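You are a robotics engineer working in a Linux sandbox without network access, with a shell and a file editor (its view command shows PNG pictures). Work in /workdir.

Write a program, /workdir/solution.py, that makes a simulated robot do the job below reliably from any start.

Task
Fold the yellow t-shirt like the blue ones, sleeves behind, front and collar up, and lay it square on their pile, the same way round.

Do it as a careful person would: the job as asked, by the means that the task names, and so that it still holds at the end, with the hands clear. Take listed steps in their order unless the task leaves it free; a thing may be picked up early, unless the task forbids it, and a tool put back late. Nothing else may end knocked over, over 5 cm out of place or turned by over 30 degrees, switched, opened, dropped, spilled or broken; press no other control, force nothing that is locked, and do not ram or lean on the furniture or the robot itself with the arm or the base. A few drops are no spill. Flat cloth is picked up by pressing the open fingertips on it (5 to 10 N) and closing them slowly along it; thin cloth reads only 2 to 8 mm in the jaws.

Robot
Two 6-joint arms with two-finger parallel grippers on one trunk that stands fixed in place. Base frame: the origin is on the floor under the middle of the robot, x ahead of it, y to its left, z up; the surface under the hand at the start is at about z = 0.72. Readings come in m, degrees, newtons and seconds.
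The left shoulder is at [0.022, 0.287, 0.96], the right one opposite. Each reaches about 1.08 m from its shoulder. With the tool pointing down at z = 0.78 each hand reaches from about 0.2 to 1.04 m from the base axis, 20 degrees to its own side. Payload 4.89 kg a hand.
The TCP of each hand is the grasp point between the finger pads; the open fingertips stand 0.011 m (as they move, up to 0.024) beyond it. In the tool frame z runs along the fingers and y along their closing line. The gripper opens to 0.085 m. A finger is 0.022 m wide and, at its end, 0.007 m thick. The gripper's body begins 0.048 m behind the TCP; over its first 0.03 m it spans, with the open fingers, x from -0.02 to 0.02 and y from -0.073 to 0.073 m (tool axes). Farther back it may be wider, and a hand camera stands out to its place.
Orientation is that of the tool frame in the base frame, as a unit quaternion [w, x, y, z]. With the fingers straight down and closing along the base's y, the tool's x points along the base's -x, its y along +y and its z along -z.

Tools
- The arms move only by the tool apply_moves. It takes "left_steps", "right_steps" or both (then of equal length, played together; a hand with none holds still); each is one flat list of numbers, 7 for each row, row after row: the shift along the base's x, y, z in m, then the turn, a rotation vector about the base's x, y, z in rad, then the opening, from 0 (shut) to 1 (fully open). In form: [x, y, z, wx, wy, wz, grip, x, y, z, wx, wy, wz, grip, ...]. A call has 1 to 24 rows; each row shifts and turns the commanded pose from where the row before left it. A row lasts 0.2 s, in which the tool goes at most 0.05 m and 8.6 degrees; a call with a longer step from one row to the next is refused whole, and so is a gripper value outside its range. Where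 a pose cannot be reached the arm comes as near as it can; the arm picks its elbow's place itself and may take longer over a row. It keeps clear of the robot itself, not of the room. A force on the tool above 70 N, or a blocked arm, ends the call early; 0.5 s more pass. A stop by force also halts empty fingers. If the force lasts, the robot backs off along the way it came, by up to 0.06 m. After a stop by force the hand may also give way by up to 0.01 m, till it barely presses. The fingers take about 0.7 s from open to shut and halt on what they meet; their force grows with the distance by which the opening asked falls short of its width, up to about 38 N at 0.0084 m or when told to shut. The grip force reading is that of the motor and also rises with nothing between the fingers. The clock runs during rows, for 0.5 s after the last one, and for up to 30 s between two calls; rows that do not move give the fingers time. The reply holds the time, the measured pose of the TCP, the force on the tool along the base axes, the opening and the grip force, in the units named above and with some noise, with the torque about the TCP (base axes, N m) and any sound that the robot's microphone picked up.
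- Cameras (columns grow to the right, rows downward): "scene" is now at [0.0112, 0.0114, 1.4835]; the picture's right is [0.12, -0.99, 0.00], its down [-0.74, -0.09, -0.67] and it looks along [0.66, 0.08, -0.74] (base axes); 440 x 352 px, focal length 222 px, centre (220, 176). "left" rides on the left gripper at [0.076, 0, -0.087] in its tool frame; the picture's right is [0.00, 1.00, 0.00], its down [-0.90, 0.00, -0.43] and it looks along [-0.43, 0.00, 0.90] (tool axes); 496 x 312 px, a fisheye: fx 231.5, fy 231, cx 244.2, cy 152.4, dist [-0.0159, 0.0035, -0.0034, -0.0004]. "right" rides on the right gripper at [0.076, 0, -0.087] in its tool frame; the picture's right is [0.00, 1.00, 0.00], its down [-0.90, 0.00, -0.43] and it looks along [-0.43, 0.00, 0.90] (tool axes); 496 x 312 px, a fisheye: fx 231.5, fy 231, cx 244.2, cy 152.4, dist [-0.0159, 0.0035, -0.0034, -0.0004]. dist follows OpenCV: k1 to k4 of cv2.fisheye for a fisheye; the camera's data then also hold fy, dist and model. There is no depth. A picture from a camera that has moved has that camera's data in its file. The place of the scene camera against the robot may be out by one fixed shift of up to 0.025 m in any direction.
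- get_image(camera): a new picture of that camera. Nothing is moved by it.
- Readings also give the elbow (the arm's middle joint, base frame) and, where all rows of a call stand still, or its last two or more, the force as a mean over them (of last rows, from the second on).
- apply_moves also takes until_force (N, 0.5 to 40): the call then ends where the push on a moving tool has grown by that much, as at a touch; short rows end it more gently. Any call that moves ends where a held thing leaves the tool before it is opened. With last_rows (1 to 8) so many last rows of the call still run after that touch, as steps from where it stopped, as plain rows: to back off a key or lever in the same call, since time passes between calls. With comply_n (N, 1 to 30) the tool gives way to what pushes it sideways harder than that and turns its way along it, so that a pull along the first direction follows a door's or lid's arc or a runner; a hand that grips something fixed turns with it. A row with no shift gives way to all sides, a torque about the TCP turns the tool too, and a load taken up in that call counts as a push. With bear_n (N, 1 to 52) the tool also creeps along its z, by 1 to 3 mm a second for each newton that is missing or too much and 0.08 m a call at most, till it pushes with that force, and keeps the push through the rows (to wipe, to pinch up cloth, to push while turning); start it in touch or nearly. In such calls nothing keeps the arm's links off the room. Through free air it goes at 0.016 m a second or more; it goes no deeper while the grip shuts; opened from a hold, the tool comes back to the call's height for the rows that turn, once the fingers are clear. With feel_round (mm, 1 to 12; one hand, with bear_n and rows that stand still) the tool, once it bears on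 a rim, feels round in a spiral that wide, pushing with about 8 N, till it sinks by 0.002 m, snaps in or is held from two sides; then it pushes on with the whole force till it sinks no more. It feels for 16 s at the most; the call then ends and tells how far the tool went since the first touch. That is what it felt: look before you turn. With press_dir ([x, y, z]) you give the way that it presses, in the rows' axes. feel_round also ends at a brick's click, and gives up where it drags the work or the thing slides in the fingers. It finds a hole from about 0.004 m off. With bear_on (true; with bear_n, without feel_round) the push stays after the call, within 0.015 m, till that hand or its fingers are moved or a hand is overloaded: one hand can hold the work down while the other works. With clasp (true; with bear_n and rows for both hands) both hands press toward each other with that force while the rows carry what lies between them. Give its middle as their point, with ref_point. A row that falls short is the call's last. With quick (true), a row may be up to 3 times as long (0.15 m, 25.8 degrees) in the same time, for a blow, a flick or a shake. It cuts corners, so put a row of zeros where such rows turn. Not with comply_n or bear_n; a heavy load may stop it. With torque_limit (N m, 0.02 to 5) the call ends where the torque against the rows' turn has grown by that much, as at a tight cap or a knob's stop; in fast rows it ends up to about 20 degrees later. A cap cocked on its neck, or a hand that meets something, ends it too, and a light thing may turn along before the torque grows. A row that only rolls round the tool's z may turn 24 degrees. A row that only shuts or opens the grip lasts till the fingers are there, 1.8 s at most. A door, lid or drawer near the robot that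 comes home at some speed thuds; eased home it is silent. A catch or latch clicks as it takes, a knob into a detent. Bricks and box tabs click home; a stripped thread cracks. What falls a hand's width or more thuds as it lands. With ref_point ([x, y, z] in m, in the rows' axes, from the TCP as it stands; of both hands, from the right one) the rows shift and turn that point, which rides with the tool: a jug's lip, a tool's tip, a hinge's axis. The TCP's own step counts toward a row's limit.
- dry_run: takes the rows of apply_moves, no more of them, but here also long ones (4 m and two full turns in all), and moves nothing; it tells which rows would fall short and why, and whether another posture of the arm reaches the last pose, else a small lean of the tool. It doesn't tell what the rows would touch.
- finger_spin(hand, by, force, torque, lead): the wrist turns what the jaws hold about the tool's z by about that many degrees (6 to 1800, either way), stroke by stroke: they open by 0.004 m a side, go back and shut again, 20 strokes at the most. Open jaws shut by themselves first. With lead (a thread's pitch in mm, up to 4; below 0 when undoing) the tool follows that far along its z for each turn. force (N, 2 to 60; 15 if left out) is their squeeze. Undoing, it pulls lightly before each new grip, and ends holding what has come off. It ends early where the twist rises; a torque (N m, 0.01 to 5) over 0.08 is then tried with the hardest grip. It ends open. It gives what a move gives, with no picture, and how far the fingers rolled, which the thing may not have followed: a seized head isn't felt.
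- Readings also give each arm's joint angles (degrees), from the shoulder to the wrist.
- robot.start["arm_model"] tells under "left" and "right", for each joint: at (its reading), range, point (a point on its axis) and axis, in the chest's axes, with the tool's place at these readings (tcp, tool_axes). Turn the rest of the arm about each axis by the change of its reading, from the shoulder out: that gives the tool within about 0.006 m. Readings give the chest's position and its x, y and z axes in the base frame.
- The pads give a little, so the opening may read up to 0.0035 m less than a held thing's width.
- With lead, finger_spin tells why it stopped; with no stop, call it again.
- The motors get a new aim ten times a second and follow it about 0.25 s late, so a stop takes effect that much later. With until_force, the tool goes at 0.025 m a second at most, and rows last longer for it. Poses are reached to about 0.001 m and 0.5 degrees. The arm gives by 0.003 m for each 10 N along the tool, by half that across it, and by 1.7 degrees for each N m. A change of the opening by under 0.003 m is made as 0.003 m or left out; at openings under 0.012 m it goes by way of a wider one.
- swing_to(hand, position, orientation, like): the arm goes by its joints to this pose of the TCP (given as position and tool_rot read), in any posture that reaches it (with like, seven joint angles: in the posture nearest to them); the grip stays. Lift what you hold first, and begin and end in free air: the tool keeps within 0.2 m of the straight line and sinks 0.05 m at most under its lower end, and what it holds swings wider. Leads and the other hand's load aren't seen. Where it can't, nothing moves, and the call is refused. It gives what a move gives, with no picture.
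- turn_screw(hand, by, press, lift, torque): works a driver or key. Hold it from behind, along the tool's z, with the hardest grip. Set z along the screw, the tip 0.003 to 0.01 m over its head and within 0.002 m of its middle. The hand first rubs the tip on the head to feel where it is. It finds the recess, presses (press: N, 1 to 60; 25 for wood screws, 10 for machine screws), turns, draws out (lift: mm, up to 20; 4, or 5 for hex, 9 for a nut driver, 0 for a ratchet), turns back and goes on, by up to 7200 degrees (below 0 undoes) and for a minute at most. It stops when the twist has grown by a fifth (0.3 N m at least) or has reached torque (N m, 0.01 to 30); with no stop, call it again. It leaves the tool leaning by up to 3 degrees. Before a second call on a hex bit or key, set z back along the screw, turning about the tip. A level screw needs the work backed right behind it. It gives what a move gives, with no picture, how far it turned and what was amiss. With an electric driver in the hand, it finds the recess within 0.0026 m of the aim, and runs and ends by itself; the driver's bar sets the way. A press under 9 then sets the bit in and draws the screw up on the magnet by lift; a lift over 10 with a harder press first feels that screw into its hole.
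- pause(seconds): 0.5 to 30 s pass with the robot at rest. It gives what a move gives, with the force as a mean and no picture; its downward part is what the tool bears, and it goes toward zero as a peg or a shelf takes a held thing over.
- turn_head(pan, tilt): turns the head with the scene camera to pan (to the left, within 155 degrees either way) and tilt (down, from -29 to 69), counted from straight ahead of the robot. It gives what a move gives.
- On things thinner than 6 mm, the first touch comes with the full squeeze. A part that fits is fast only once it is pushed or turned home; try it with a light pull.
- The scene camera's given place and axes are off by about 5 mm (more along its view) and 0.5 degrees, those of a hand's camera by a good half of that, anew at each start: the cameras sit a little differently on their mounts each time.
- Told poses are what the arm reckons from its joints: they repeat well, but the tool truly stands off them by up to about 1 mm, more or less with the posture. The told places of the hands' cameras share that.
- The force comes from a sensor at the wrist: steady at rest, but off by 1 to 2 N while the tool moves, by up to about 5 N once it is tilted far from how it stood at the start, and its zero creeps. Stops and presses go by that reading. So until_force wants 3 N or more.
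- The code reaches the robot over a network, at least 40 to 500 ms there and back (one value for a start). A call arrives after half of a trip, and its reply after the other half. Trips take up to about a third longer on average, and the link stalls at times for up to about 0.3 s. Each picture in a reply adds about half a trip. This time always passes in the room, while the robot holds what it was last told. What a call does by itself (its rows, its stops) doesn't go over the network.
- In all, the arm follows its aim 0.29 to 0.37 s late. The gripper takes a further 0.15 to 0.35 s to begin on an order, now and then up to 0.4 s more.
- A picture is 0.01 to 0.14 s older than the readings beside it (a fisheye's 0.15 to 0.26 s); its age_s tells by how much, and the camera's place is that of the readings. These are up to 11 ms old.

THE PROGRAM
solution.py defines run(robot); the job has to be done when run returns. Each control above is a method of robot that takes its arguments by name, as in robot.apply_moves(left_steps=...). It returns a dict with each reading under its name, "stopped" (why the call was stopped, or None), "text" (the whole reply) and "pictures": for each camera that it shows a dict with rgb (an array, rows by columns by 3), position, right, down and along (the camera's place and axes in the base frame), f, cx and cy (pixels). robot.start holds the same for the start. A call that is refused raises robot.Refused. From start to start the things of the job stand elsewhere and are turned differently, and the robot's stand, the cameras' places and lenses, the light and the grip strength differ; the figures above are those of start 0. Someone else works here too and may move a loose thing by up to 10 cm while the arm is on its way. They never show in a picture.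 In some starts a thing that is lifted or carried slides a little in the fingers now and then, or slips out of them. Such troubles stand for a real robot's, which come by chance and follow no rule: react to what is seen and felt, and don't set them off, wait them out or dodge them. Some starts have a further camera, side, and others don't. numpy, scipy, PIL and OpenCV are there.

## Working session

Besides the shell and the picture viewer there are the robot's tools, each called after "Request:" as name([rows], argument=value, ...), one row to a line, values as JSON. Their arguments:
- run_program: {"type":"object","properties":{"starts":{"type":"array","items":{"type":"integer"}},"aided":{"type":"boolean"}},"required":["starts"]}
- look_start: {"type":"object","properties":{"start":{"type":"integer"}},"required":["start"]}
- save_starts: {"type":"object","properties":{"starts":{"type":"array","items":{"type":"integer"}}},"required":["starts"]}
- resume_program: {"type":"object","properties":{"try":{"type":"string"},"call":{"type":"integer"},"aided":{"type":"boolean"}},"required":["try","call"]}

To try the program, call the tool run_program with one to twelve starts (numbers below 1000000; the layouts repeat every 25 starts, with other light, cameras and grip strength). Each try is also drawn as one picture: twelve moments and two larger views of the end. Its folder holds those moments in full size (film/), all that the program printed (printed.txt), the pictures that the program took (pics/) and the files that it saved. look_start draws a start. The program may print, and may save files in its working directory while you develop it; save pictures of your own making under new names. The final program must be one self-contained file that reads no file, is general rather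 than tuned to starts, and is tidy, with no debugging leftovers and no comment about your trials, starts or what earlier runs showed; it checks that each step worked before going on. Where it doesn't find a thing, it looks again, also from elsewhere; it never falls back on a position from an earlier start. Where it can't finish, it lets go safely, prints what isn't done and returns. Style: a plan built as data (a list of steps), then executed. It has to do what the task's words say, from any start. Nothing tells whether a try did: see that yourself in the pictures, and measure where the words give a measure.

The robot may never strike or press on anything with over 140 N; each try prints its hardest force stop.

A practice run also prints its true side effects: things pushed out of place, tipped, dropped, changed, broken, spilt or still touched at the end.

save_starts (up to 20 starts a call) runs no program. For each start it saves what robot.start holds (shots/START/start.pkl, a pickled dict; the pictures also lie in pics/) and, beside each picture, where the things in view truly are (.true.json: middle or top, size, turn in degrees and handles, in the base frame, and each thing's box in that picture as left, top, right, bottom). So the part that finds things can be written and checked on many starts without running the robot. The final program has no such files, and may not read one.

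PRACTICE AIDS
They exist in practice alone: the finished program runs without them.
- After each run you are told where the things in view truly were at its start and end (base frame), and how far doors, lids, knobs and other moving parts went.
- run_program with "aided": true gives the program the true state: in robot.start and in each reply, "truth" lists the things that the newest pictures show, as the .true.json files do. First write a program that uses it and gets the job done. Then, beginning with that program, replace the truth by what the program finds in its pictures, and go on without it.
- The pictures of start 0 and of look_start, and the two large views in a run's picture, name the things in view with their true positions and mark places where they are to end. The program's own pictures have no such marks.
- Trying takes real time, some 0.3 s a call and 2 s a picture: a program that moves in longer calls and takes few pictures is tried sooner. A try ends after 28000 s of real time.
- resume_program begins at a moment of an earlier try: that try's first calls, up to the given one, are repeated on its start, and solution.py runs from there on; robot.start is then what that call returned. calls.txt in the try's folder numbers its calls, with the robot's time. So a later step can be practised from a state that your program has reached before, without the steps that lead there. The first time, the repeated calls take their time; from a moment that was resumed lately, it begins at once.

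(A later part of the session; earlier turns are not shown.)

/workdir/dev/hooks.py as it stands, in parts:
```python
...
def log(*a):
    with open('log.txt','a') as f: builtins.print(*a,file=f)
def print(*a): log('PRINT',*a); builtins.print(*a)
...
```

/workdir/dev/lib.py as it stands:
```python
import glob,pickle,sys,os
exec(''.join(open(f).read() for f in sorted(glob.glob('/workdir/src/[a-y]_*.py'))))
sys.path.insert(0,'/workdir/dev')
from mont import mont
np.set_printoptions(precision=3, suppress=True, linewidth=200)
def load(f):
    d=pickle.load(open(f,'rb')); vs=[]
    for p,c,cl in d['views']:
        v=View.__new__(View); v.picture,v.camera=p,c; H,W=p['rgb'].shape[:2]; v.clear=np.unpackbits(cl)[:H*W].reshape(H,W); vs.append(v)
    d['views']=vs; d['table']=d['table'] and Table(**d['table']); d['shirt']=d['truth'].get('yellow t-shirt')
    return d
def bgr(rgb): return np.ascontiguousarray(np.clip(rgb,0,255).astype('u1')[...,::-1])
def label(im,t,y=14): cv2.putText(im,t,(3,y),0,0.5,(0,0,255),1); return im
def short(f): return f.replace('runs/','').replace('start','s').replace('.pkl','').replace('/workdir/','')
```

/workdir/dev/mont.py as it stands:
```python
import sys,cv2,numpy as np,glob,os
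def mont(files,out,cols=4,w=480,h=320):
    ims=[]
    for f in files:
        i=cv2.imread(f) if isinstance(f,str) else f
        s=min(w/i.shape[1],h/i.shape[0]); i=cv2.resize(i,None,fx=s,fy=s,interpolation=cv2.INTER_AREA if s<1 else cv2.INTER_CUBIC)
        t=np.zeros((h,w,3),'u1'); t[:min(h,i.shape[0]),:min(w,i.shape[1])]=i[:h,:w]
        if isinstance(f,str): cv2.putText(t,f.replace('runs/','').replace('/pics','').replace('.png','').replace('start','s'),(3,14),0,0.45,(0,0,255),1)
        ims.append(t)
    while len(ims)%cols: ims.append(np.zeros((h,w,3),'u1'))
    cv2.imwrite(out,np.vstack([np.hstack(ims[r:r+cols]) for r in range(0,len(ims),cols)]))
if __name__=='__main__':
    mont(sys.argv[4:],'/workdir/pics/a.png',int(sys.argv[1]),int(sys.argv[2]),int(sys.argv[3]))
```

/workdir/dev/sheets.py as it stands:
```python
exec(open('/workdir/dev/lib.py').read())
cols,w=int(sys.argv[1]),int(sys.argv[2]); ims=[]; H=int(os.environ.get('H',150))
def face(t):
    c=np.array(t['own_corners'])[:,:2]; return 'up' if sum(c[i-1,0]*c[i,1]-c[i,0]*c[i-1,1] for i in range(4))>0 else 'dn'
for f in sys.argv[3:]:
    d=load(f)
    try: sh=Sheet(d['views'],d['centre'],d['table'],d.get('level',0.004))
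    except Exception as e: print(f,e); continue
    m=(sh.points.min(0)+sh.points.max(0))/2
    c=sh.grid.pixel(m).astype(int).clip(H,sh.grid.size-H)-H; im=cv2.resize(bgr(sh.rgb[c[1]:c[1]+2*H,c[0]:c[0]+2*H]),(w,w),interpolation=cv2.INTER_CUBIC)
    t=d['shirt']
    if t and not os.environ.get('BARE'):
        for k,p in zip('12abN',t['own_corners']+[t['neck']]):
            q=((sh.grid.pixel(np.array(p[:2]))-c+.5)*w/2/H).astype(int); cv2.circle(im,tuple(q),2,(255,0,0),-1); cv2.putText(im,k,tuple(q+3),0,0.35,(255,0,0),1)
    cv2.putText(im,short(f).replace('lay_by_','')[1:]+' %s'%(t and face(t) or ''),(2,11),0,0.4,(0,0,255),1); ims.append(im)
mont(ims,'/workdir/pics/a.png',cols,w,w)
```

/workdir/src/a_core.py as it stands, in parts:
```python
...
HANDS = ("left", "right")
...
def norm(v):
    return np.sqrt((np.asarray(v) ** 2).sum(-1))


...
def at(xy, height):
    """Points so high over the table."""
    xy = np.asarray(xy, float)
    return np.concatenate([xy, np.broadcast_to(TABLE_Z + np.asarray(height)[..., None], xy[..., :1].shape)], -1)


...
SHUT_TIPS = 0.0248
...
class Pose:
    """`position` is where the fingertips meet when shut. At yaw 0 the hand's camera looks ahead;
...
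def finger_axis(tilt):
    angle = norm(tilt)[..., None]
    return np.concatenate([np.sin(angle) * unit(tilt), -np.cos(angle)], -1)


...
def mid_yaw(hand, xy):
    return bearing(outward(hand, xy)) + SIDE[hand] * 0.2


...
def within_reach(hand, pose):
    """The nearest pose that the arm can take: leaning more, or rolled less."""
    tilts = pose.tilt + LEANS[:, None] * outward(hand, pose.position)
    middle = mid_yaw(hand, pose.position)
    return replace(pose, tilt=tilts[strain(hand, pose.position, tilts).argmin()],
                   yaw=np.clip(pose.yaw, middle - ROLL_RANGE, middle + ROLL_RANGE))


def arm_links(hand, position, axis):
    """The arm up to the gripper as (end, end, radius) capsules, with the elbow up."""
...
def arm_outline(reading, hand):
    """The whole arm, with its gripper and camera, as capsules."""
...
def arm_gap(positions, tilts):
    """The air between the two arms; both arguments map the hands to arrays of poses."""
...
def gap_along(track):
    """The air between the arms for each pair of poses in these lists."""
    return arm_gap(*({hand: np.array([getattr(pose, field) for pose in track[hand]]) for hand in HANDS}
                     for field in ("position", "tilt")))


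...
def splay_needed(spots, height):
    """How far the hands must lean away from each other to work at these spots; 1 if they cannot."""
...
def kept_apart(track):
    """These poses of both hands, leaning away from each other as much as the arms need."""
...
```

```bash
cd /workdir; grep -n "def fold_hem" -A14 bak/src_031/f_job.py; for d in 028_start7 028_start10 031_start7 031_start10 028_start14 028_start21 031_start0 031_start3 031_start13 031_start16 031_start19 031_start20 031_start21 031_start11; do echo == $d; awk '/^> .*fold_hem/{f=1} f&&/PACKET/{print; exit} f&&(/pinch \{/||/fold_over \{/||/squeeze l.*r\[/||/fold_over l/){print}' runs/$d/log.txt | sed -E 's/rake=[^)]*//g; s/F\[[^]]*\]//g; s/stops so far.*//' | cut -c1-200; done
```

```text
221:    def fold_hem(self):
222-        """Bring the hem up to just behind the shoulders."""
223-        shirt = self.shirt
224-        low, high = (middle_at(self.sheet, shirt, ys) for ys in ((0.36, 0.38, 0.4), (0.06, 0.1, 0.14, 0.18)))
225-        self.pinch(end_grips(self.sheet, shirt, (low - 0.066, low + 0.066), 0.3, bite=0.035, top=0.025))
226-        held = {hand: shirt.local(self.arms.position(hand)[:2]) for hand in HANDS}
227-        self.fold_over({hand: Throw(shirt.place(x + high - low, 2 * self.pile.length + 0.012 - y), 0.025)
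228-                        for hand, (x, y) in held.items()}, 0.34)
229-        self.see_packet(shirt.place(high, 0.11), shirt.ahead, HANDS)
230-        self.front_up = False
231-        self.reject(shape_faults(self.sheet, self.packet, self.pile, slack=0.008))
232-
233-    @staticmethod
234-    def reject(faults):
235-        if faults:
== 028_start7
> [72 154s] pinch {left:Grip(edge=[0.431 0.456] inward=[ 0.967 -0.255] bite=0.035 ) right:Grip(edge=[0.402 0.327] inward=[ 0.967 -0.255] bite=0.035 )} 
  76 163.3 fold_hem/pinch/squeeze l[0.464 0.453 0.748]  o6.5 r[0.432 0.312 0.747]  o6.1 
> [76 163s] fold_over {left:Throw(target=[0.752 0.367] height=0.025 wipe=0.035) right:Throw(target=[0.715 0.24 ] height=0.025 wipe=0.035)} 0.340 
  77 166.9 fold_hem/fold_over l[0.762 0.369 0.764]  o6.1 r[0.721 0.23  0.764]  o4.8 
  PACKET B([0.713 0.309],-16.0,0.174x0.234,h0.000)
== 028_start10
> [62 148s] pinch {left:Grip(edge=[0.444 0.454] inward=[ 0.987 -0.161] bite=0.035 ) right:Grip(edge=[0.411 0.326] inward=[ 0.987 -0.161] bite=0.035 )} 
  66 159.3 fold_hem/pinch/squeeze l[0.478 0.456 0.749]  o5.5 r[0.442 0.314 0.749]  o4.8 
> [66 159s] fold_over {left:Throw(target=[0.786 0.406] height=0.025 wipe=0.035) right:Throw(target=[0.777 0.273] height=0.025 wipe=0.035)} 0.340 
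  67 162.9 fold_hem/fold_over l[0.797 0.409 0.764]  o3.1 r[0.779 0.257 0.761]  o4.1 
  PACKET B([0.74  0.346],-10.4,0.171x0.235,h0.000)
== 031_start7
> [82 178s] pinch {left:Grip(edge=[0.434 0.43 ] inward=[ 0.998 -0.059] bite=0.035 ) right:Grip(edge=[0.431 0.298] inward=[ 0.998 -0.059] bite=0.035 )} 
  86 187.1 fold_hem/pinch/squeeze l[0.467 0.434 0.748]  o5.1 r[0.463 0.288 0.747]  o4.8 
> [86 187s] fold_over {left:Throw(target=[0.768 0.402] height=0.025 wipe=0.035) right:Throw(target=[0.756 0.27 ] height=0.025 wipe=0.035)} 0.340 
  87 190.2 fold_hem/fold_over l[0.777 0.407 0.765]  o4.8 r[0.759 0.256 0.763]  o4.4 
  PACKET B([0.732 0.338],-6.9,0.181x0.244,h0.000)
== 031_start10
> [62 147s] pinch {left:Grip(edge=[0.439 0.434] inward=[ 0.993 -0.116] bite=0.035 ) right:Grip(edge=[0.415 0.304] inward=[ 0.993 -0.116] bite=0.035 )} 
  66 157.8 fold_hem/pinch/squeeze l[0.472 0.436 0.748]  o5.3 r[0.446 0.294 0.748]  o5.5 
> [66 158s] fold_over {left:Throw(target=[0.774 0.399] height=0.025 wipe=0.035) right:Throw(target=[0.768 0.267] height=0.025 wipe=0.035)} 0.340 
  67 161.6 fold_hem/fold_over l[0.784 0.403 0.763]  o4.3 r[0.77  0.252 0.762]  o3.6 
  PACKET B([0.743 0.337],-7.4,0.181x0.245,h0.000)
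== 028_start14
> [66 147s] pinch {left:Grip(edge=[0.915 0.063] inward=[-1.     0.025] bite=0.035 ) right:Grip(edge=[ 0.918 -0.069] inward=[-1.     0.025] bite=0.035 )} 
  70 156.6 fold_hem/pinch/squeeze l[0.882 0.068 0.749]  o6.8 r[ 0.885 -0.072  0.75 ]  o4.4 
> [70 157s] fold_over {left:Throw(target=[0.582 0.058] height=0.025 wipe=0.035) right:Throw(target=[ 0.571 -0.066] height=0.025 wipe=0.035)} 0.340 
  71 159.8 fold_hem/fold_over l[0.571 0.065 0.763]  o6.5 r[ 0.561 -0.074  0.762]  o4.1 
  PACKET B([ 0.592 -0.005],178.8,0.179x0.225,h0.000)
== 028_start21
> [57 128s] pinch {left:Grip(edge=[1.002 0.077] inward=[-1.     0.011] bite=0.035 ) right:Grip(edge=[ 1.002 -0.055] inward=[-1.     0.011] bite=0.035 )} 
  61 139.1 fold_hem/pinch/squeeze l[0.965 0.082 0.749]  o5.3 r[ 0.965 -0.059  0.748]  o4.8 
> [61 139s] fold_over {left:Throw(target=[0.622 0.07 ] height=0.025 wipe=0.035) right:Throw(target=[ 0.62  -0.043] height=0.025 wipe=0.035)} 0.340 
  62 142.6 fold_hem/fold_over l[0.613 0.083 0.759]  o4.8 r[ 0.611 -0.056  0.76 ]  o4.4 
  PACKET B([0.673 0.016],-178.8,0.177x0.211,h0.000)
== 031_start0
> [57 123s] pinch {left:Grip(edge=[0.924 0.081] inward=[-0.999  0.035] bite=0.035 ) right:Grip(edge=[ 0.912 -0.051] inward=[-0.999  0.035] bite=0.035 )} 
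  61 133.6 fold_hem/pinch/squeeze l[0.889 0.087 0.749]  o4.5 r[ 0.878 -0.053  0.749]  o6.7 
> [61 134s] fold_over {left:Throw(target=[0.558 0.094] height=0.025 wipe=0.035) right:Throw(target=[ 0.56 -0.03] height=0.025 wipe=0.035)} 0.340 
  62 137.1 fold_hem/fold_over l[0.55  0.104 0.762]  o3.9 r[ 0.55  -0.036  0.762]  o6.4 
  PACKET B([0.602 0.032],177.6,0.182x0.222,h0.000)
== 031_start3
> [56 131s] pinch {left:Grip(edge=[1.003 0.098] inward=[-1.    -0.014] bite=0.035 ) right:Grip(edge=[ 0.99  -0.034] inward=[-1.    -0.014] bite=0.035 )} 
  60 142.4 fold_hem/pinch/squeeze l[0.968 0.1   0.749]  o4.8 r[ 0.953 -0.039  0.753]  o4.8 
> [60 142s] fold_over {left:Throw(target=[0.65  0.083] height=0.025 wipe=0.035) right:Throw(target=[ 0.667 -0.029] height=0.025 wipe=0.035)} 0.340 
  61 145.8 fold_hem/fold_over l[0.641 0.095 0.761]  o4.8 r[ 0.658 -0.043  0.761]  o4.3 
  PACKET B([0.687 0.026],178.4,0.192x0.215,h0.000)
== 031_start13
> [57 123s] pinch {left:Grip(edge=[0.889 0.059] inward=[-0.999 -0.032] bite=0.035 ) right:Grip(edge=[ 0.897 -0.073] inward=[-0.999 -0.032] bite=0.035 )} 
  61 132.7 fold_hem/pinch/squeeze l[0.856 0.063 0.749]  o5.3 r[ 0.865 -0.08   0.749]  o4.9 
> [61 133s] fold_over {left:Throw(target=[0.548 0.044] height=0.025 wipe=0.035) right:Throw(target=[ 0.548 -0.088] height=0.025 wipe=0.035)} 0.340 
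  62 136.1 fold_hem/fold_over l[0.538 0.049 0.764]  o4.6 r[ 0.539 -0.098  0.763]  o4.6 
  PACKET B([ 0.582 -0.023],-176.3,0.176x0.221,h0.000)
== 031_start16
> [88 202s] pinch {left:Grip(edge=[ 0.876 -0.135] inward=[-0.88  -0.474] bite=0.035 ) right:Grip(edge=[ 0.941 -0.25 ] inward=[-0.88  -0.474] bite=0.035 )} 
  92 211.6 fold_hem/pinch/squeeze l[ 0.844 -0.146  0.748]  o4.8 r[ 0.911 -0.262  0.749]  o2.8 
> [92 212s] fold_over {left:Throw(target=[ 0.56  -0.315] height=0.025 wipe=0.035) right:Throw(target=[ 0.611 -0.422] height=0.025 wipe=0.035)} 0.340 
  93 215.2 fold_hem/fold_over l[ 0.546 -0.312  0.763]  o4.8 r[ 0.604 -0.433  0.762]  o2.4 
  PACKET B([ 0.625 -0.35 ],-151.4,0.178x0.217,h0.000)
== 031_start19
> [82 188s] pinch {left:Grip(edge=[0.906 0.054] inward=[-1.    -0.018] bite=0.035 ) right:Grip(edge=[ 0.906 -0.078] inward=[-1.    -0.018] bite=0.035 )} 
  86 199.1 fold_hem/pinch/squeeze l[0.873 0.056 0.749]  o6.5 r[ 0.874 -0.088  0.748]  o3.6 
> [86 199s] fold_over {left:Throw(target=[0.553 0.027] height=0.025 wipe=0.035) right:Throw(target=[ 0.558 -0.101] height=0.025 wipe=0.035)} 0.340 
  87 202.6 fold_hem/fold_over l[0.543 0.032 0.763]  o5.2 r[ 0.55  -0.111  0.763]  o3.6 
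  PACKET B([ 0.587 -0.036],179.3,0.177x0.222,h0.000)
== 031_start20
> [92 218s] pinch {left:Grip(edge=[0.978 0.055] inward=[-0.999 -0.049] bite=0.035 ) right:Grip(edge=[ 0.98  -0.077] inward=[-0.999 -0.049] bite=0.035 )} 
  96 229.0 fold_hem/pinch/squeeze l[0.944 0.054 0.749]  o4.9 r[ 0.946 -0.081  0.749]  o3.8 
> [96 229s] fold_over {left:Throw(target=[0.606 0.018] height=0.025 wipe=0.035) right:Throw(target=[ 0.616 -0.095] height=0.025 wipe=0.035)} 0.340 
  97 232.5 fold_hem/fold_over l[0.596 0.028 0.762]  o3.8 r[ 0.606 -0.105  0.762]  o3.8 
  PACKET B([ 0.656 -0.037],-175.5,0.177x0.214,h0.000)
== 031_start21
> [57 126s] pinch {left:Grip(edge=[1.002 0.075] inward=[-1.    -0.007] bite=0.035 ) right:Grip(edge=[ 1.    -0.057] inward=[-1.    -0.007] bite=0.035 )} 
  61 137.8 fold_hem/pinch/squeeze l[0.965 0.079 0.748]  o4.4 r[ 0.961 -0.061  0.748]  o7.1 
> [61 138s] fold_over {left:Throw(target=[0.628 0.058] height=0.025 wipe=0.035) right:Throw(target=[ 0.633 -0.053] height=0.025 wipe=0.035)} 0.340 
  62 141.3 fold_hem/fold_over l[0.619 0.072 0.76 ]  o4.4 r[ 0.625 -0.068  0.76 ]  o4.4 
  PACKET B([0.675 0.004],-180.0,0.171x0.212,h0.000)
== 031_start11
> [63 132s] pinch {left:Grip(edge=[1.028 0.131] inward=[-0.928  0.373] bite=0.035 ) right:Grip(edge=[0.983 0.006] inward=[-0.928  0.373] bite=0.035 )} 
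  67 140.7 fold_hem/pinch/squeeze l[0.996 0.143 0.748]  o3.2 r[0.947 0.014 0.749]  o3.6 
> [67 141s] fold_over {left:Throw(target=[0.669 0.267] height=0.025 wipe=0.035) right:Throw(target=[0.63  0.157] height=0.025 wipe=0.035)} 0.340 
  68 144.2 fold_hem/fold_over l[0.663 0.277 0.765]  o3.2 r[0.617 0.148 0.76 ]  o3.6 
  PACKET B([0.688 0.198],166.0,0.171x0.218,h0.000)
```

```bash
cd /workdir; H=90 python dev/sheets.py 6 270 runs/028_start{7,10,14,21,13,18}/v*fold_hem.pkl runs/028_start{7,10,14,21,13,18}/v*turn_over.pkl $(for s in 7 10 0 3 13 19; do ls runs/031_start$s/v*fold_hem.pkl | head -1; done)
```

```text
(no output)
```

View /workdir/pics/a.png

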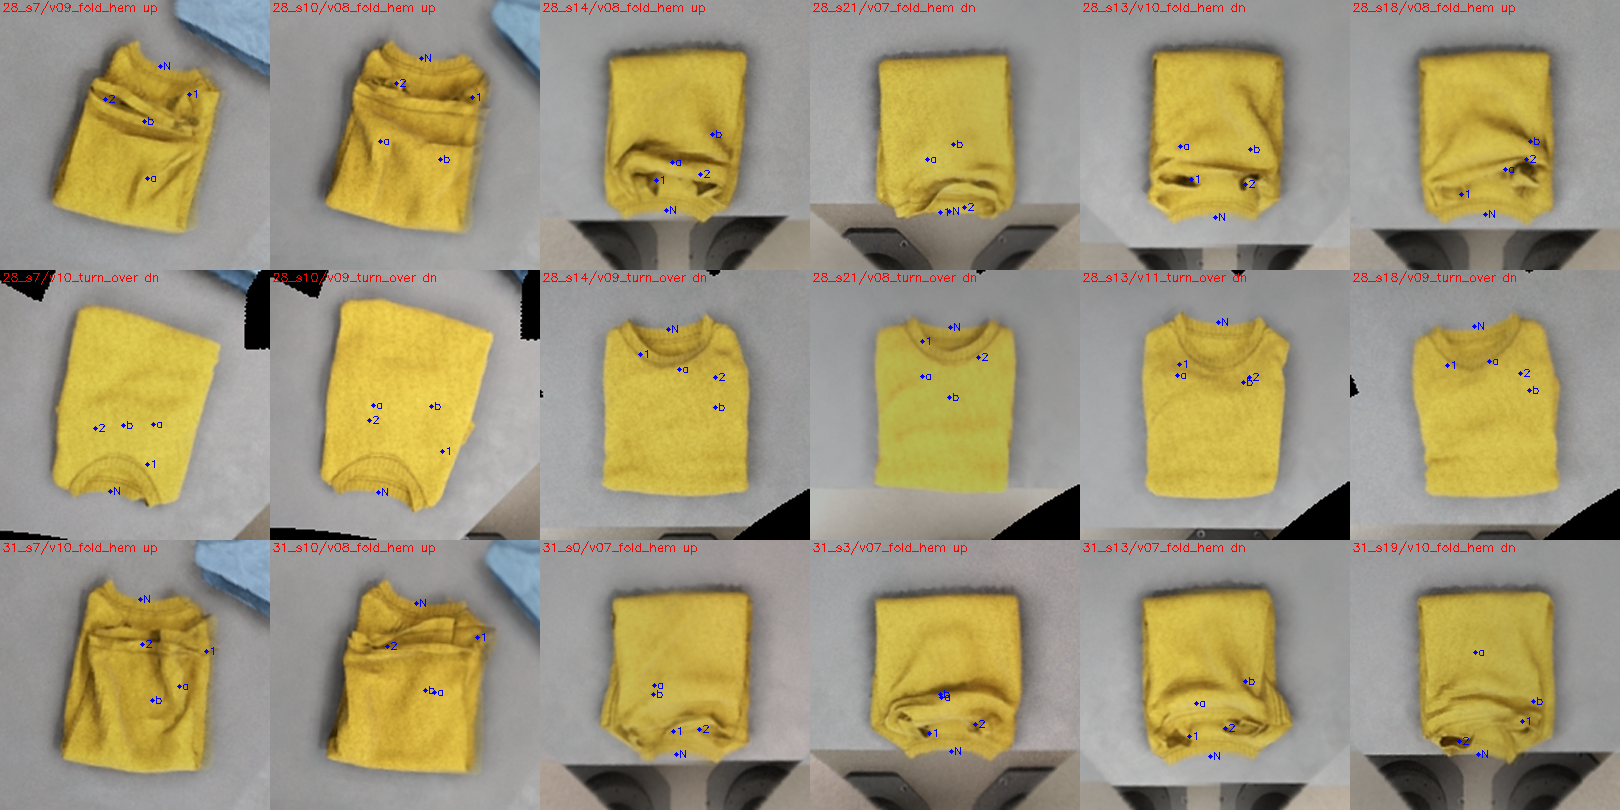

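```bash
cd /workdir; cat dev/lib.py; cat > /tmp/t.py <<'E'
exec(open('/workdir/dev/lib.py').read())
import re
for f in sorted(glob.glob('/workdir/runs/02[78]_*/log.txt')+glob.glob('/workdir/runs/031_*/log.txt')):
    for l in open(f):
        if 'fold_over {' in l and l.count('Throw')==2 and l.strip().endswith('0.220'):
            T={h:np.array(t.split(),float) for h,t in re.findall(r'(left|right):Throw\(target=\[([^]]*)\]',l)}
            g=lambda h:arm_gap({k:at(T[k],h) for k in HANDS},{k:np.zeros(2) for k in HANDS})
            print(f.split('/')[-2],T,[float(splay_needed(T,h)) for h in (0.02,0.06,0.1,0.15)],np.round([g(h) for h in (0.02,0.1,0.2)],3))
E
python /tmp/t.py
```

```text
import glob,pickle,sys,os
exec(''.join(open(f).read() for f in sorted(glob.glob('/workdir/src/[a-y]_*.py'))))
sys.path.insert(0,'/workdir/dev')
from mont import mont
np.set_printoptions(precision=3, suppress=True, linewidth=200)
def load(f):
    d=pickle.load(open(f,'rb')); vs=[]
    for p,c,cl in d['views']:
        v=View.__new__(View); v.picture,v.camera=p,c; H,W=p['rgb'].shape[:2]; v.clear=np.unpackbits(cl)[:H*W].reshape(H,W); vs.append(v)
    d['views']=vs; d['table']=d['table'] and Table(**d['table']); d['shirt']=d['truth'].get('yellow t-shirt')
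    return d
def bgr(rgb): return np.ascontiguousarray(np.clip(rgb,0,255).astype('u1')[...,::-1])
def label(im,t,y=14): cv2.putText(im,t,(3,y),0,0.5,(0,0,255),1); return im
def short(f): return f.replace('runs/','').replace('start','s').replace('.pkl','').replace('/workdir/','')
027_start15 {'left': array([0.609, 0.032]), 'right': array([ 0.875, -0.034])} [0.0, 0.0, 0.0, 0.0] [0.075 0.075 0.075]
027_start15 {'right': array([0.612, 0.026]), 'left': array([0.88 , 0.046])} [0.0, 0.0, 0.0, 0.0] [0.059 0.059 0.059]
027_start17 {'left': array([ 0.662, -0.009]), 'right': array([ 0.929, -0.06 ])} [0.0, 0.0, 0.0, 0.0] [0.066 0.066 0.066]
027_start17 {'right': array([ 0.666, -0.044]), 'left': array([0.928, 0.036])} [0.0, 0.0, 0.0, 0.0] [0.078 0.078 0.078]
028_start10 {'left': array([0.724, 0.323]), 'right': array([0.454, 0.323])} [0.0, 0.0, 0.0, 0.0] [0.048 0.035 0.022]
028_start11 {'left': array([0.879, 0.106]), 'right': array([0.613, 0.138])} [0.0, 0.0, 0.0, 0.0] [0.049 0.049 0.044]
028_start13 {'left': array([0.597, 0.039]), 'right': array([ 0.864, -0.026])} [0.0, 0.0, 0.0, 0.0] [0.076 0.076 0.076]
028_start13 {'right': array([ 0.601, -0.003]), 'left': array([0.866, 0.051])} [0.0, 0.0, 0.0, 0.0] [0.068 0.068 0.068]
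028_start14 {'left': array([ 0.623, -0.014]), 'right': array([ 0.857, -0.045])} [0.0, 0.0, 0.0, 0.0] [0.031 0.031 0.031]
028_start14 {'right': array([ 0.627, -0.029]), 'left': array([0.89 , 0.051])} [0.0, 0.0, 0.0, 0.0] [0.078 0.078 0.078]
028_start18 {'left': array([ 0.622, -0.023]), 'right': array([ 0.887, -0.021])} [0.0, 0.0, 0.0, 0.0] [0.052 0.052 0.052]
028_start18 {'right': array([ 0.622, -0.033]), 'left': array([0.883, 0.053])} [0.0, 0.0, 0.0, 0.0] [0.08 0.08 0.08]
028_start21 {'left': array([0.69, 0.02]), 'right': array([ 0.955, -0.015])} [0.0, 0.0, 0.0, 0.0] [0.061 0.061 0.061]
028_start21 {'right': array([0.693, 0.025]), 'left': array([0.957, 0.05 ])} [0.12, 0.12, 0.12, 0.12] [0.055 0.055 0.055]
028_start22 {'left': array([0.671, 0.038]), 'right': array([ 0.936, -0.028])} [0.0, 0.0, 0.0, 0.0] [0.073 0.073 0.073]
028_start22 {'right': array([ 0.672, -0.018]), 'left': array([0.938, 0.046])} [0.0, 0.0, 0.0, 0.0] [0.072 0.072 0.072]
028_start7 {'right': array([0.689, 0.301]), 'left': array([0.426, 0.344])} [0.0, 0.0, 0.0, 0.0] [0.097 0.097 0.097]
028_start9 {'right': array([ 0.614, -0.253]), 'left': array([ 0.861, -0.153])} [0.0, 0.0, 0.0, 0.0] [0.096 0.096 0.096]
031_start0 {'left': array([0.62 , 0.023]), 'right': array([ 0.886, -0.022])} [0.0, 0.0, 0.0, 0.0] [0.066 0.066 0.066]
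031_start0 {'right': array([0.62 , 0.062]), 'left': array([0.885, 0.051])} [0.0, 0.0, 0.0, 0.0] [0.05 0.05 0.05]
031_start10 {'left': array([0.723, 0.326]), 'right': array([0.452, 0.296])} [0.0, 0.0, 0.0, 0.0] [0.053 0.053 0.048]
031_start11 {'left': array([0.723, 0.214]), 'right': array([0.95 , 0.068])} [0.0, 0.0, 0.0, 0.0] [0.106 0.106 0.106]
031_start13 {'left': array([ 0.597, -0.013]), 'right': array([ 0.864, -0.04 ])} [0.0, 0.0, 0.0, 0.0] [0.06 0.06 0.06]
031_start13 {'right': array([ 0.6  , -0.041]), 'left': array([0.864, 0.037])} [0.0, 0.0, 0.0, 0.0] [0.08 0.08 0.08]
031_start16 {'right': array([ 0.646, -0.35 ]), 'left': array([ 0.859, -0.184])} [0.0, 0.0, 0.0, 0.0] [0.12 0.12 0.12]
031_start19 {'left': array([ 0.612, -0.065]), 'right': array([ 0.876, -0.045])} [0.0, 0.0, 0.0, 0.0] [0.048 0.048 0.048]
031_start19 {'right': array([ 0.611, -0.013]), 'left': array([0.875, 0.03 ])} [0.0, 0.0, 0.0, 0.0] [0.063 0.063 0.063]
031_start20 {'left': array([ 0.672, -0.047]), 'right': array([ 0.938, -0.048])} [0.12, 0.12, 0.12, 0.12] [0.052 0.052 0.052]
031_start20 {'right': array([ 0.676, -0.013]), 'left': array([0.938, 0.026])} [0.0, 0.0, 0.0, 0.0] [0.059 0.059 0.059]
031_start21 {'left': array([0.69 , 0.002]), 'right': array([ 0.955, -0.017])} [0.12, 0.12, 0.12, 0.12] [0.056 0.056 0.056]
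031_start21 {'right': array([ 0.692, -0.028]), 'left': array([0.956, 0.042])} [0.0, 0.0, 0.0, 0.0] [0.073 0.073 0.073]
031_start3 {'left': array([ 0.704, -0.007]), 'right': array([ 0.97 , -0.021])} [0.12, 0.12, 0.12, 0.12] [0.055 0.055 0.055]
031_start3 {'right': array([0.709, 0.055]), 'left': array([0.974, 0.077])} [0.12, 0.12, 0.12, 0.12] [0.053 0.053 0.053]
031_start7 {'left': array([0.718, 0.317]), 'right': array([0.45 , 0.291])} [0.0, 0.0, 0.0, 0.0] [0.05  0.05  0.048]
031_start9 {'right': array([ 0.803, -0.312]), 'left': array([ 0.529, -0.322])} [0.0, 0.0, 0.0, 0.12] [0.035 0.025 0.01 ]
```

```bash
cd /workdir; cat > /tmp/t.py <<'E'
exec(open('/workdir/dev/lib.py').read())
import re
for f in sorted(glob.glob('/workdir/runs/02[78]_*/log.txt')+glob.glob('/workdir/runs/031_*/log.txt')):
    for l in open(f):
        if 'pinch {' in l: inw=np.array(re.search(r'inward=\[([^]]*)\]',l)[1].split(),float)
        if 'fold_over {' in l and l.count('Throw')==2 and l.strip().endswith('0.220'):
            T={h:np.array(t.split(),float) for h,t in re.findall(r'(left|right):Throw\(target=\[([^]]*)\]',l)}
            tr={k:[within_reach(k,Pose(at(T[k]+w*inw,h),mid_yaw(k,T[k]),-0.38*inw,0)) for h,w in ((0.012,0),(0.04,.03),(0.087,.04),(0.15,.04))] for k in HANDS}
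            print(f.split('/')[-2],T['left'],T['right'],gap_along(tr),gap_along(kept_apart({k:v[:3] for k,v in tr.items()})))
E
python /tmp/t.py
```

```text
027_start15 [0.609 0.032] [ 0.875 -0.034] [0.062 0.057 0.054 0.051] [0.062 0.057 0.054]
027_start15 [0.88  0.046] [0.612 0.026] [0.039 0.033 0.031 0.025] [0.039 0.033 0.031]
027_start17 [ 0.662 -0.009] [ 0.929 -0.06 ] [0.027 0.024 0.022 0.017] [0.027 0.024 0.022]
027_start17 [0.928 0.036] [ 0.666 -0.044] [0.039 0.035 0.034 0.03 ] [0.039 0.035 0.034]
028_start10 [0.724 0.323] [0.454 0.323] [0.051 0.059 0.042 0.028] [0.051 0.059 0.042]
028_start11 [0.879 0.106] [0.613 0.138] [0.039 0.025 0.019 0.011] [0.039 0.025 0.019]
028_start13 [0.597 0.039] [ 0.864 -0.026] [0.066 0.062 0.059 0.055] [0.066 0.062 0.059]
028_start13 [0.866 0.051] [ 0.601 -0.003] [0.058 0.054 0.053 0.047] [0.058 0.054 0.053]
028_start14 [ 0.623 -0.014] [ 0.857 -0.045] [0.022 0.018 0.016 0.014] [0.047 0.043 0.042]
028_start14 [0.89  0.051] [ 0.627 -0.029] [0.061 0.059 0.056 0.052] [0.061 0.059 0.056]
028_start18 [ 0.622 -0.023] [ 0.887 -0.021] [0.016 0.012 0.007 0.003] [0.037 0.036 0.032]
028_start18 [0.883 0.053] [ 0.622 -0.033] [0.067 0.064 0.062 0.058] [0.067 0.064 0.062]
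028_start21 [0.69 0.02] [ 0.955 -0.015] [-0.007 -0.011 -0.012 -0.015] [0.033 0.03  0.027]
028_start21 [0.957 0.05 ] [0.693 0.025] [-0.01  -0.014 -0.016 -0.021] [0.03  0.026 0.024]
028_start22 [0.671 0.038] [ 0.936 -0.028] [0.025 0.021 0.02  0.017] [0.025 0.021 0.02 ]
028_start22 [0.938 0.046] [ 0.672 -0.018] [0.027 0.022 0.02  0.016] [0.027 0.022 0.02 ]
028_start7 [0.426 0.344] [0.689 0.301] [0.089 0.086 0.085 0.084] [0.089 0.086 0.085]
028_start9 [ 0.861 -0.153] [ 0.614 -0.253] [0.084 0.081 0.08  0.079] [0.084 0.081 0.08 ]
031_start0 [0.62  0.023] [ 0.886 -0.022] [0.044 0.039 0.036 0.033] [0.044 0.039 0.036]
031_start0 [0.885 0.051] [0.62  0.062] [0.019 0.013 0.008 0.005] [0.046 0.041 0.035]
031_start10 [0.723 0.326] [0.452 0.296] [0.054 0.06  0.044 0.031] [0.054 0.06  0.044]
031_start11 [0.723 0.214] [0.95  0.068] [0.086 0.085 0.085 0.085] [0.086 0.085 0.085]
031_start13 [ 0.597 -0.013] [ 0.864 -0.04 ] [0.049 0.042 0.04  0.036] [0.049 0.042 0.04 ]
031_start13 [0.864 0.037] [ 0.6   -0.041] [0.071 0.068 0.065 0.061] [0.071 0.068 0.065]
031_start16 [ 0.859 -0.184] [ 0.646 -0.35 ] [0.107 0.108 0.109 0.109] [0.107 0.108 0.109]
031_start19 [ 0.612 -0.065] [ 0.876 -0.045] [0.021 0.014 0.008 0.003] [0.042 0.033 0.029]
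031_start19 [0.875 0.03 ] [ 0.611 -0.013] [0.043 0.04  0.036 0.032] [0.043 0.04  0.036]
031_start20 [ 0.672 -0.047] [ 0.938 -0.048] [-0.009 -0.013 -0.015 -0.018] [0.039 0.032 0.029]
031_start20 [0.938 0.026] [ 0.676 -0.013] [ 0.008  0.003 -0.001 -0.004] [0.036 0.031 0.027]
031_start21 [0.69  0.002] [ 0.955 -0.017] [-0.015 -0.021 -0.023 -0.027] [0.036 0.032 0.029]
031_start21 [0.956 0.042] [ 0.692 -0.028] [0.016 0.014 0.013 0.01 ] [0.029 0.027 0.026]
031_start3 [ 0.704 -0.007] [ 0.97  -0.021] [-0.029 -0.035 -0.036 -0.04 ] [0.023 0.019 0.018]
031_start3 [0.974 0.077] [0.709 0.055] [-0.019 -0.022 -0.025 -0.03 ] [0.032 0.028 0.025]
031_start7 [0.718 0.317] [0.45  0.291] [0.048 0.055 0.046 0.033] [0.048 0.055 0.046]
031_start9 [ 0.529 -0.322] [ 0.803 -0.312] [0.062 0.065 0.045 0.02 ] [0.062 0.065 0.045]
```

```bash
cd /workdir; ls runs/031_start9 runs/031_start9/film; sed -n 84,90p runs/031_start9/calls.txt | cut -c1-700; ls runs/031_start9/pics | tail -5
```

```text
runs/031_start9:
calls.txt
film
film.png
log.txt
pics
pile7.pkl
printed.txt
solution.py
v01_lay_by_far_tips.pkl
v02_lay_by_far_tips.pkl
v03_lay_by_far_tips.pkl
v04_lay_by_far_tips.pkl
v05_lay_by_far_tips.pkl
v06_lay_by_far_tips.pkl
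v07_lay_by_far_tips.pkl
v08_lay_by_far_tips.pkl
v09_lay_by_end.pkl

runs/031_start9/film:
00_0s.png
01_21s.png
02_35s.png
03_58s.png
04_80s.png
05_99s.png
06_115s.png
07_140s.png
08_169s.png
09_207s.png
10_232s.png
11_258s.png
84 238.2 s apply_moves
85 241.1 s apply_moves
86 243.0 s apply_moves
87 244.8 s apply_moves
88 246.7 s apply_moves
89 248.5 s apply_moves
90 250.3 s apply_moves
095_right.png
105_left.json
105_left.png
106_right.json
106_right.png
```

View /workdir/runs/031_start9/film/11_258s.png

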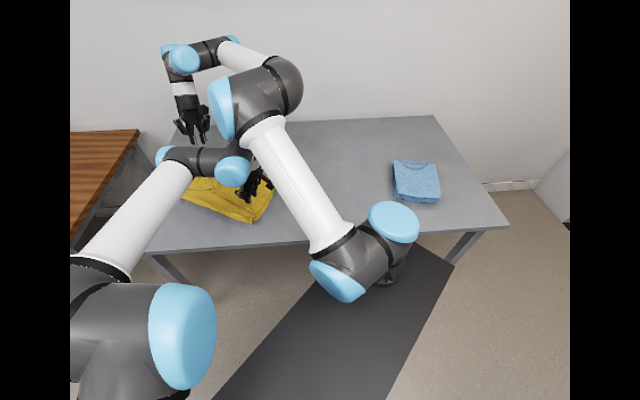

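```bash
cd /workdir; cat > /tmp/t.py <<'E'
exec(open('/workdir/dev/lib.py').read())
inw=np.array([0.313,-0.95])
for l,r in (((0.526,-0.325,0.754),(0.81,-0.319,0.751)),((0.53,-0.34,0.782),(0.824,-0.357,0.795)),((0.53,-0.34,0.794),(0.824,-0.357,0.833)),((0.531,-0.34,0.808),(0.825,-0.357,0.873)),((0.531,-0.34,0.822),(0.825,-0.357,0.912))):
    P={}
    for h,p in (('left',l),('right',r)):
        t=-0.38*inw; P[h]=within_reach(h,Pose(np.array(p)+SHUT_TIPS*finger_axis(t),0.,t,0.))
    print(gap_along({h:[P[h]] for h in HANDS}),P['left'].tilt,P['right'].tilt)
for h in HANDS:
    for a,b,s in arm_links(h,P[h].position,finger_axis(P[h].tilt)): print(h,a,b,s)
E
python /tmp/t.py
```

```text
[0.058] [0.013 0.15 ] [-0.119  0.361]
[0.059] [0.047 0.094] [-0.119  0.361]
[0.063] [0.047 0.094] [-0.119  0.361]
[0.065] [0.054 0.083] [-0.119  0.361]
[0.064] [0.054 0.083] [-0.119  0.361]
left [0.06 0.42 0.79] [0.06 0.42 0.96] 0.08
left [0.06 0.42 0.96] [-0.057  0.326  0.96 ] 0.08
left [-0.047  0.333  0.96 ] [0.203 0.024 1.111] 0.065
left [0.201 0.023 1.111] [0.31  0.111 1.111] 0.08
left [0.31  0.111 1.111] [ 0.555 -0.192  1.068] 0.055
left [ 0.555 -0.192  1.068] [ 0.451 -0.276  1.068] 0.06
left [ 0.451 -0.276  1.068] [ 0.514 -0.353  1.065] 0.06
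left [ 0.513 -0.355  1.085] [ 0.522 -0.341  0.913] 0.055
right [ 0.06 -0.42  0.79] [ 0.06 -0.42  0.96] 0.08
right [ 0.06 -0.42  0.96] [ 0.089 -0.273  0.96 ] 0.08
right [ 0.087 -0.285  0.96 ] [ 0.386 -0.345  1.256] 0.065
right [ 0.387 -0.343  1.256] [ 0.359 -0.48   1.256] 0.08
right [ 0.359 -0.48   1.256] [ 0.731 -0.555  1.156] 0.055
right [ 0.731 -0.555  1.156] [ 0.757 -0.423  1.156] 0.06
right [ 0.757 -0.423  1.156] [ 0.853 -0.442  1.137] 0.06
right [ 0.855 -0.449  1.155] [ 0.835 -0.389  0.996] 0.055
```

```bash
cd /workdir; grep -l "would meet" runs/*/log.txt; grep -h "would meet" runs/02*/log.txt | cut -c1-260 | head -20; cat >> /tmp/t.py <<'E'
def seg(a,b,c,d):
    s=np.linspace(0,1,30)[:,None]; return norm((a+s*(b-a))[:,None]-(c+s*(d-c))[None]).min()
Lk={h:arm_links(h,P[h].position,finger_axis(P[h].tilt)) for h in HANDS}
print(np.array([[seg(a,b,c,d)-r-q for c,d,q in Lk['right']] for a,b,r in Lk['left']]))
for f in sorted(glob.glob('/workdir/runs/031_start9/v0*.pkl')):
    r=load(f)['reading']
    for h in HANDS:
        o=arm_outline(r,h); print(h,o[4][0],np.array(r[h+'_elbow']),r[h+'_joint angles'])
E
python /tmp/t.py | tail -27
```

```text
runs/006_start1/log.txt
runs/007_start0/log.txt
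runs/009_start12/log.txt
runs/009_start7/log.txt
runs/014_start9/log.txt
runs/018_start9/log.txt
runs/023_start10/log.txt
runs/023_start7/log.txt
runs/031_start9/log.txt
  40 101.3 lay_out/see/look/travel/travel l[0.564 0.535 0.756] F[-0.7  1.1 -0.3] o30.0 r[0.394 0.301 0.755] F[-2.1  0.7 -0.9] o30.5 stopped in row 4 (left hand): the arm was blocked (arm near the other arm); the commanded  left hand out of reach, approached as
  35 82.9 lay_by_far_tips/trail/hoist r[0.5   0.397 1.245] F[ 0.6 -1.2 -1.7] o3.1  right hand out of reach, approached as far as the arm can: row 22 (row 22: the arm would meet the other arm; short by 0.012 m and 1.0 degrees)
  104 250.3 lay_by_far_tips/trail/hoist r[0.502 0.397 1.244] F[-0.1 -1.3 -2.1] o2.7  right hand out of reach, approached as far as the arm can: row 22 (row 22: the arm would meet the other arm; short by 0.014 m and 1.0 degrees)
right [ 0.855 -0.449  1.155] [ 0.835 -0.389  0.996] 0.055
[[0.68  0.534 0.56  0.721 0.858 0.972 0.972 0.986]
 [0.595 0.456 0.482 0.695 0.819 0.972 0.972 0.986]
 [0.345 0.207 0.204 0.29  0.428 0.589 0.589 0.644]
 [0.329 0.19  0.187 0.275 0.412 0.558 0.558 0.599]
 [0.407 0.299 0.172 0.159 0.243 0.205 0.205 0.24 ]
 [0.29  0.237 0.063 0.07  0.161 0.2   0.2   0.235]
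 [0.29  0.237 0.063 0.07  0.102 0.149 0.149 0.216]
 [0.329 0.301 0.091 0.078 0.093 0.149 0.149 0.21 ]]
left [0.245 0.188 1.264] [0.24  0.184 1.264] [51.4, 44.3, 0.0, 33.3, 88.9, 86.6, -16.6]
right [-0.007 -0.356  1.375] [-0.002 -0.35   1.375] [-43.9, -12.7, 0.0, 105.6, 86.2, 94.1, -32.2]
left [0.274 0.245 1.283] [0.269 0.239 1.283] [39.4, 40.5, 0.0, 48.9, 100.9, 87.9, -9.9]
right [ 0.315 -0.601  1.247] [ 0.319 -0.596  1.248] [-35.4, 47.4, 0.0, 80.6, 114.4, 75.4, -43.5]
left [0.289 0.284 1.291] [0.286 0.278 1.291] [30.7, 38.9, 0.0, 43.6, 98.9, 84.7, -16.7]
right [ 0.283 -0.47   1.318] [ 0.285 -0.463  1.318] [-12.7, 32.5, 0.0, 52.1, 77.2, 92.3, -18.2]
left [0.332 0.282 1.256] [0.329 0.276 1.256] [26.9, 45.8, 0.0, 31.4, 93.5, 85.1, -16.2]
right [ 0.319 -0.464  1.294] [ 0.32  -0.457  1.294] [-9.6, 38.2, 0.0, 42.7, 78.1, 91.2, -17.8]
left [0.328 0.222 1.224] [0.323 0.217 1.225] [36.4, 51.5, 0.0, 28.7, 87.1, 88.7, -8.8]
right [ 0.362 -0.586  1.21 ] [ 0.365 -0.579  1.21 ] [-28.8, 54.0, 0.0, 67.3, 108.2, 75.1, -42.4]
left [0.298 0.3   1.291] [0.294 0.294 1.291] [26.8, 38.8, 0.0, 43.8, 98.9, 84.8, -16.7]
right [ 0.353 -0.46   1.265] [ 0.354 -0.453  1.265] [-7.8, 44.1, 0.0, 32.4, 69.0, 92.7, -17.1]
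left [0.328 0.221 1.223] [0.324 0.215 1.223] [36.5, 51.8, 0.0, 28.2, 86.6, 89.2, -8.8]
right [ 0.363 -0.586  1.207] [ 0.366 -0.58   1.208] [-28.7, 54.4, 0.0, 66.6, 107.6, 75.1, -42.3]
left [0.292 0.281 1.288] [0.288 0.276 1.288] [30.8, 39.4, 0.0, 42.5, 97.9, 84.9, -16.8]
right [ 0.286 -0.47   1.316] [ 0.287 -0.463  1.317] [-12.5, 33.0, 0.0, 51.3, 76.6, 92.7, -18.1]
left [0.313 0.269 1.267] [0.309 0.264 1.267] [30.8, 43.7, 0.0, 34.5, 89.8, 86.5, -17.0]
right [ 0.269 -0.454  1.329] [ 0.269 -0.447  1.329] [-9.3, 29.8, 0.0, 56.4, 78.7, 92.4, -18.7]
```

```bash
cd /workdir; grep -A3 -E "fold_over \{.*Throw.*Throw.*0.220" runs/028_start10/log.txt runs/031_start7/log.txt | cut -c1-250;  cat > /tmp/t.py <<'E'
exec(open('/workdir/dev/lib.py').read())
def seg(a,b,c,d):
    s=np.linspace(0,1,30)[:,None]; return norm((a+s*(b-a))[:,None]-(c+s*(d-c))[None]).min()
inw=np.array([-0.16,-0.987])
for inw in (inw,-inw):
  P={h:within_reach(h,Pose(at(np.array(p)+0.04*inw,0.087),0.,-0.38*inw,0.)) for h,p in (('left',(0.724,0.323)),('right',(0.454,0.323)))}
  Lk={h:arm_links(h,P[h].position,finger_axis(P[h].tilt)) for h in HANDS}
  print(np.array([[seg(a,b,c,d)-r-q for c,d,q in Lk['right']] for a,b,r in Lk['left']]))
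E
python /tmp/t.py; grep -h "pinch {" runs/028_start10/log.txt | tail -5 | cut -c1-200
```

```text
runs/028_start10/log.txt:> [58 142s] fold_over {left:Throw(target=[0.724 0.323] height=0.019 wipe=0.035) right:Throw(target=[0.454 0.323] height=0.012 wipe=0.015)} 0.220 
runs/028_start10/log.txt-  59 144.5 fold_side/fold/fold_over l[0.724 0.334 0.758] F[0.3 0.1 0.7] o3.6 r[0.454 0.329 0.754] F[-1.   0.2  1.5] o4.3 
runs/028_start10/log.txt-  60 147.9 see_in_place/see/look/travel/travel l[0.658 0.458 1.103] F[0.5 0.  0.4] o85.2 r[0.632 0.178 1.13 ] F[-0.1 -0.3 -0.4] o85.2 
runs/028_start10/log.txt-  61 pic left
--
runs/031_start7/log.txt:> [78 173s] fold_over {left:Throw(target=[0.718 0.317] height=0.019 wipe=0.035) right:Throw(target=[0.45  0.291] height=0.012 wipe=0.015)} 0.220 
runs/031_start7/log.txt-  79 174.9 fold_side/fold/fold_over l[0.718 0.327 0.759] F[1.2 0.9 0.5] o3.1 r[0.449 0.299 0.752] F[-1.2 -0.4  1.9] o2.4 
runs/031_start7/log.txt-  80 178.1 see_in_place/see/look/travel/travel l[0.652 0.447 1.103] F[ 1.2 -0.7  1. ] o85.3 r[0.625 0.167 1.13 ] F[ 0.1 -0.9 -0.5] o84.7 
runs/031_start7/log.txt-  81 pic left
[[0.68  0.587 0.474 0.457 0.435 0.297 0.297 0.286]
 [0.532 0.437 0.351 0.341 0.362 0.231 0.231 0.268]
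 [0.555 0.464 0.243 0.227 0.24  0.14  0.135 0.132]
 [0.619 0.58  0.234 0.218 0.229 0.168 0.142 0.132]
 [0.765 0.724 0.396 0.38  0.23  0.185 0.088 0.093]
 [0.69  0.69  0.458 0.43  0.109 0.104 0.052 0.056]
 [0.69  0.69  0.458 0.43  0.109 0.104 0.052 0.056]
 [0.749 0.749 0.524 0.479 0.174 0.169 0.155 0.16 ]]
[[0.68  0.607 0.328 0.311 0.348 0.223 0.223 0.254]
 [0.536 0.473 0.19  0.173 0.244 0.171 0.171 0.23 ]
 [0.562 0.498 0.194 0.178 0.15  0.041 0.041 0.088]
 [0.727 0.707 0.3   0.285 0.158 0.09  0.09  0.096]
 [0.862 0.829 0.431 0.415 0.201 0.136 0.061 0.053]
 [0.906 0.906 0.539 0.505 0.139 0.134 0.095 0.1  ]
 [0.906 0.906 0.539 0.505 0.139 0.134 0.096 0.1  ]
 [0.932 0.933 0.617 0.569 0.219 0.214 0.198 0.177]]
> [70 166s] pinch {left:Grip(edge=[0.642 0.431] inward=[ 0.984 -0.18 ] bite=0.035 rake=0.100 top=0.035 outside=0.012 turn=-0.030 force=4.500) right:Grip(edge=[0.619 0.301] inward=[ 0.984 -0.18 ] bite=
> [83 200s] pinch {left:Grip(edge=[0.496 0.286] inward=[ 0.998 -0.064] bite=0.035 rake=0.070 top=0.020 outside=0.012 turn=0.000 force=4.500)} 
> [91 222s] pinch {left:Grip(edge=[0.606 0.565] inward=[-0.02 -1.  ] bite=0.035 rake=0.070 top=0.020 outside=0.012 turn=0.000 force=4.500)} 
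> [98 243s] pinch {right:Grip(edge=[0.648 0.29 ] inward=[-0.304  0.953] bite=0.035 rake=0.070 top=0.020 outside=0.012 turn=0.000 force=4.500)} 
> [107 268s] pinch {left:Grip(edge=[0.746 0.673] inward=[-0.562 -0.827] bite=0.035 rake=0.070 top=0.020 outside=0.012 turn=0.000 force=4.500)} 
```

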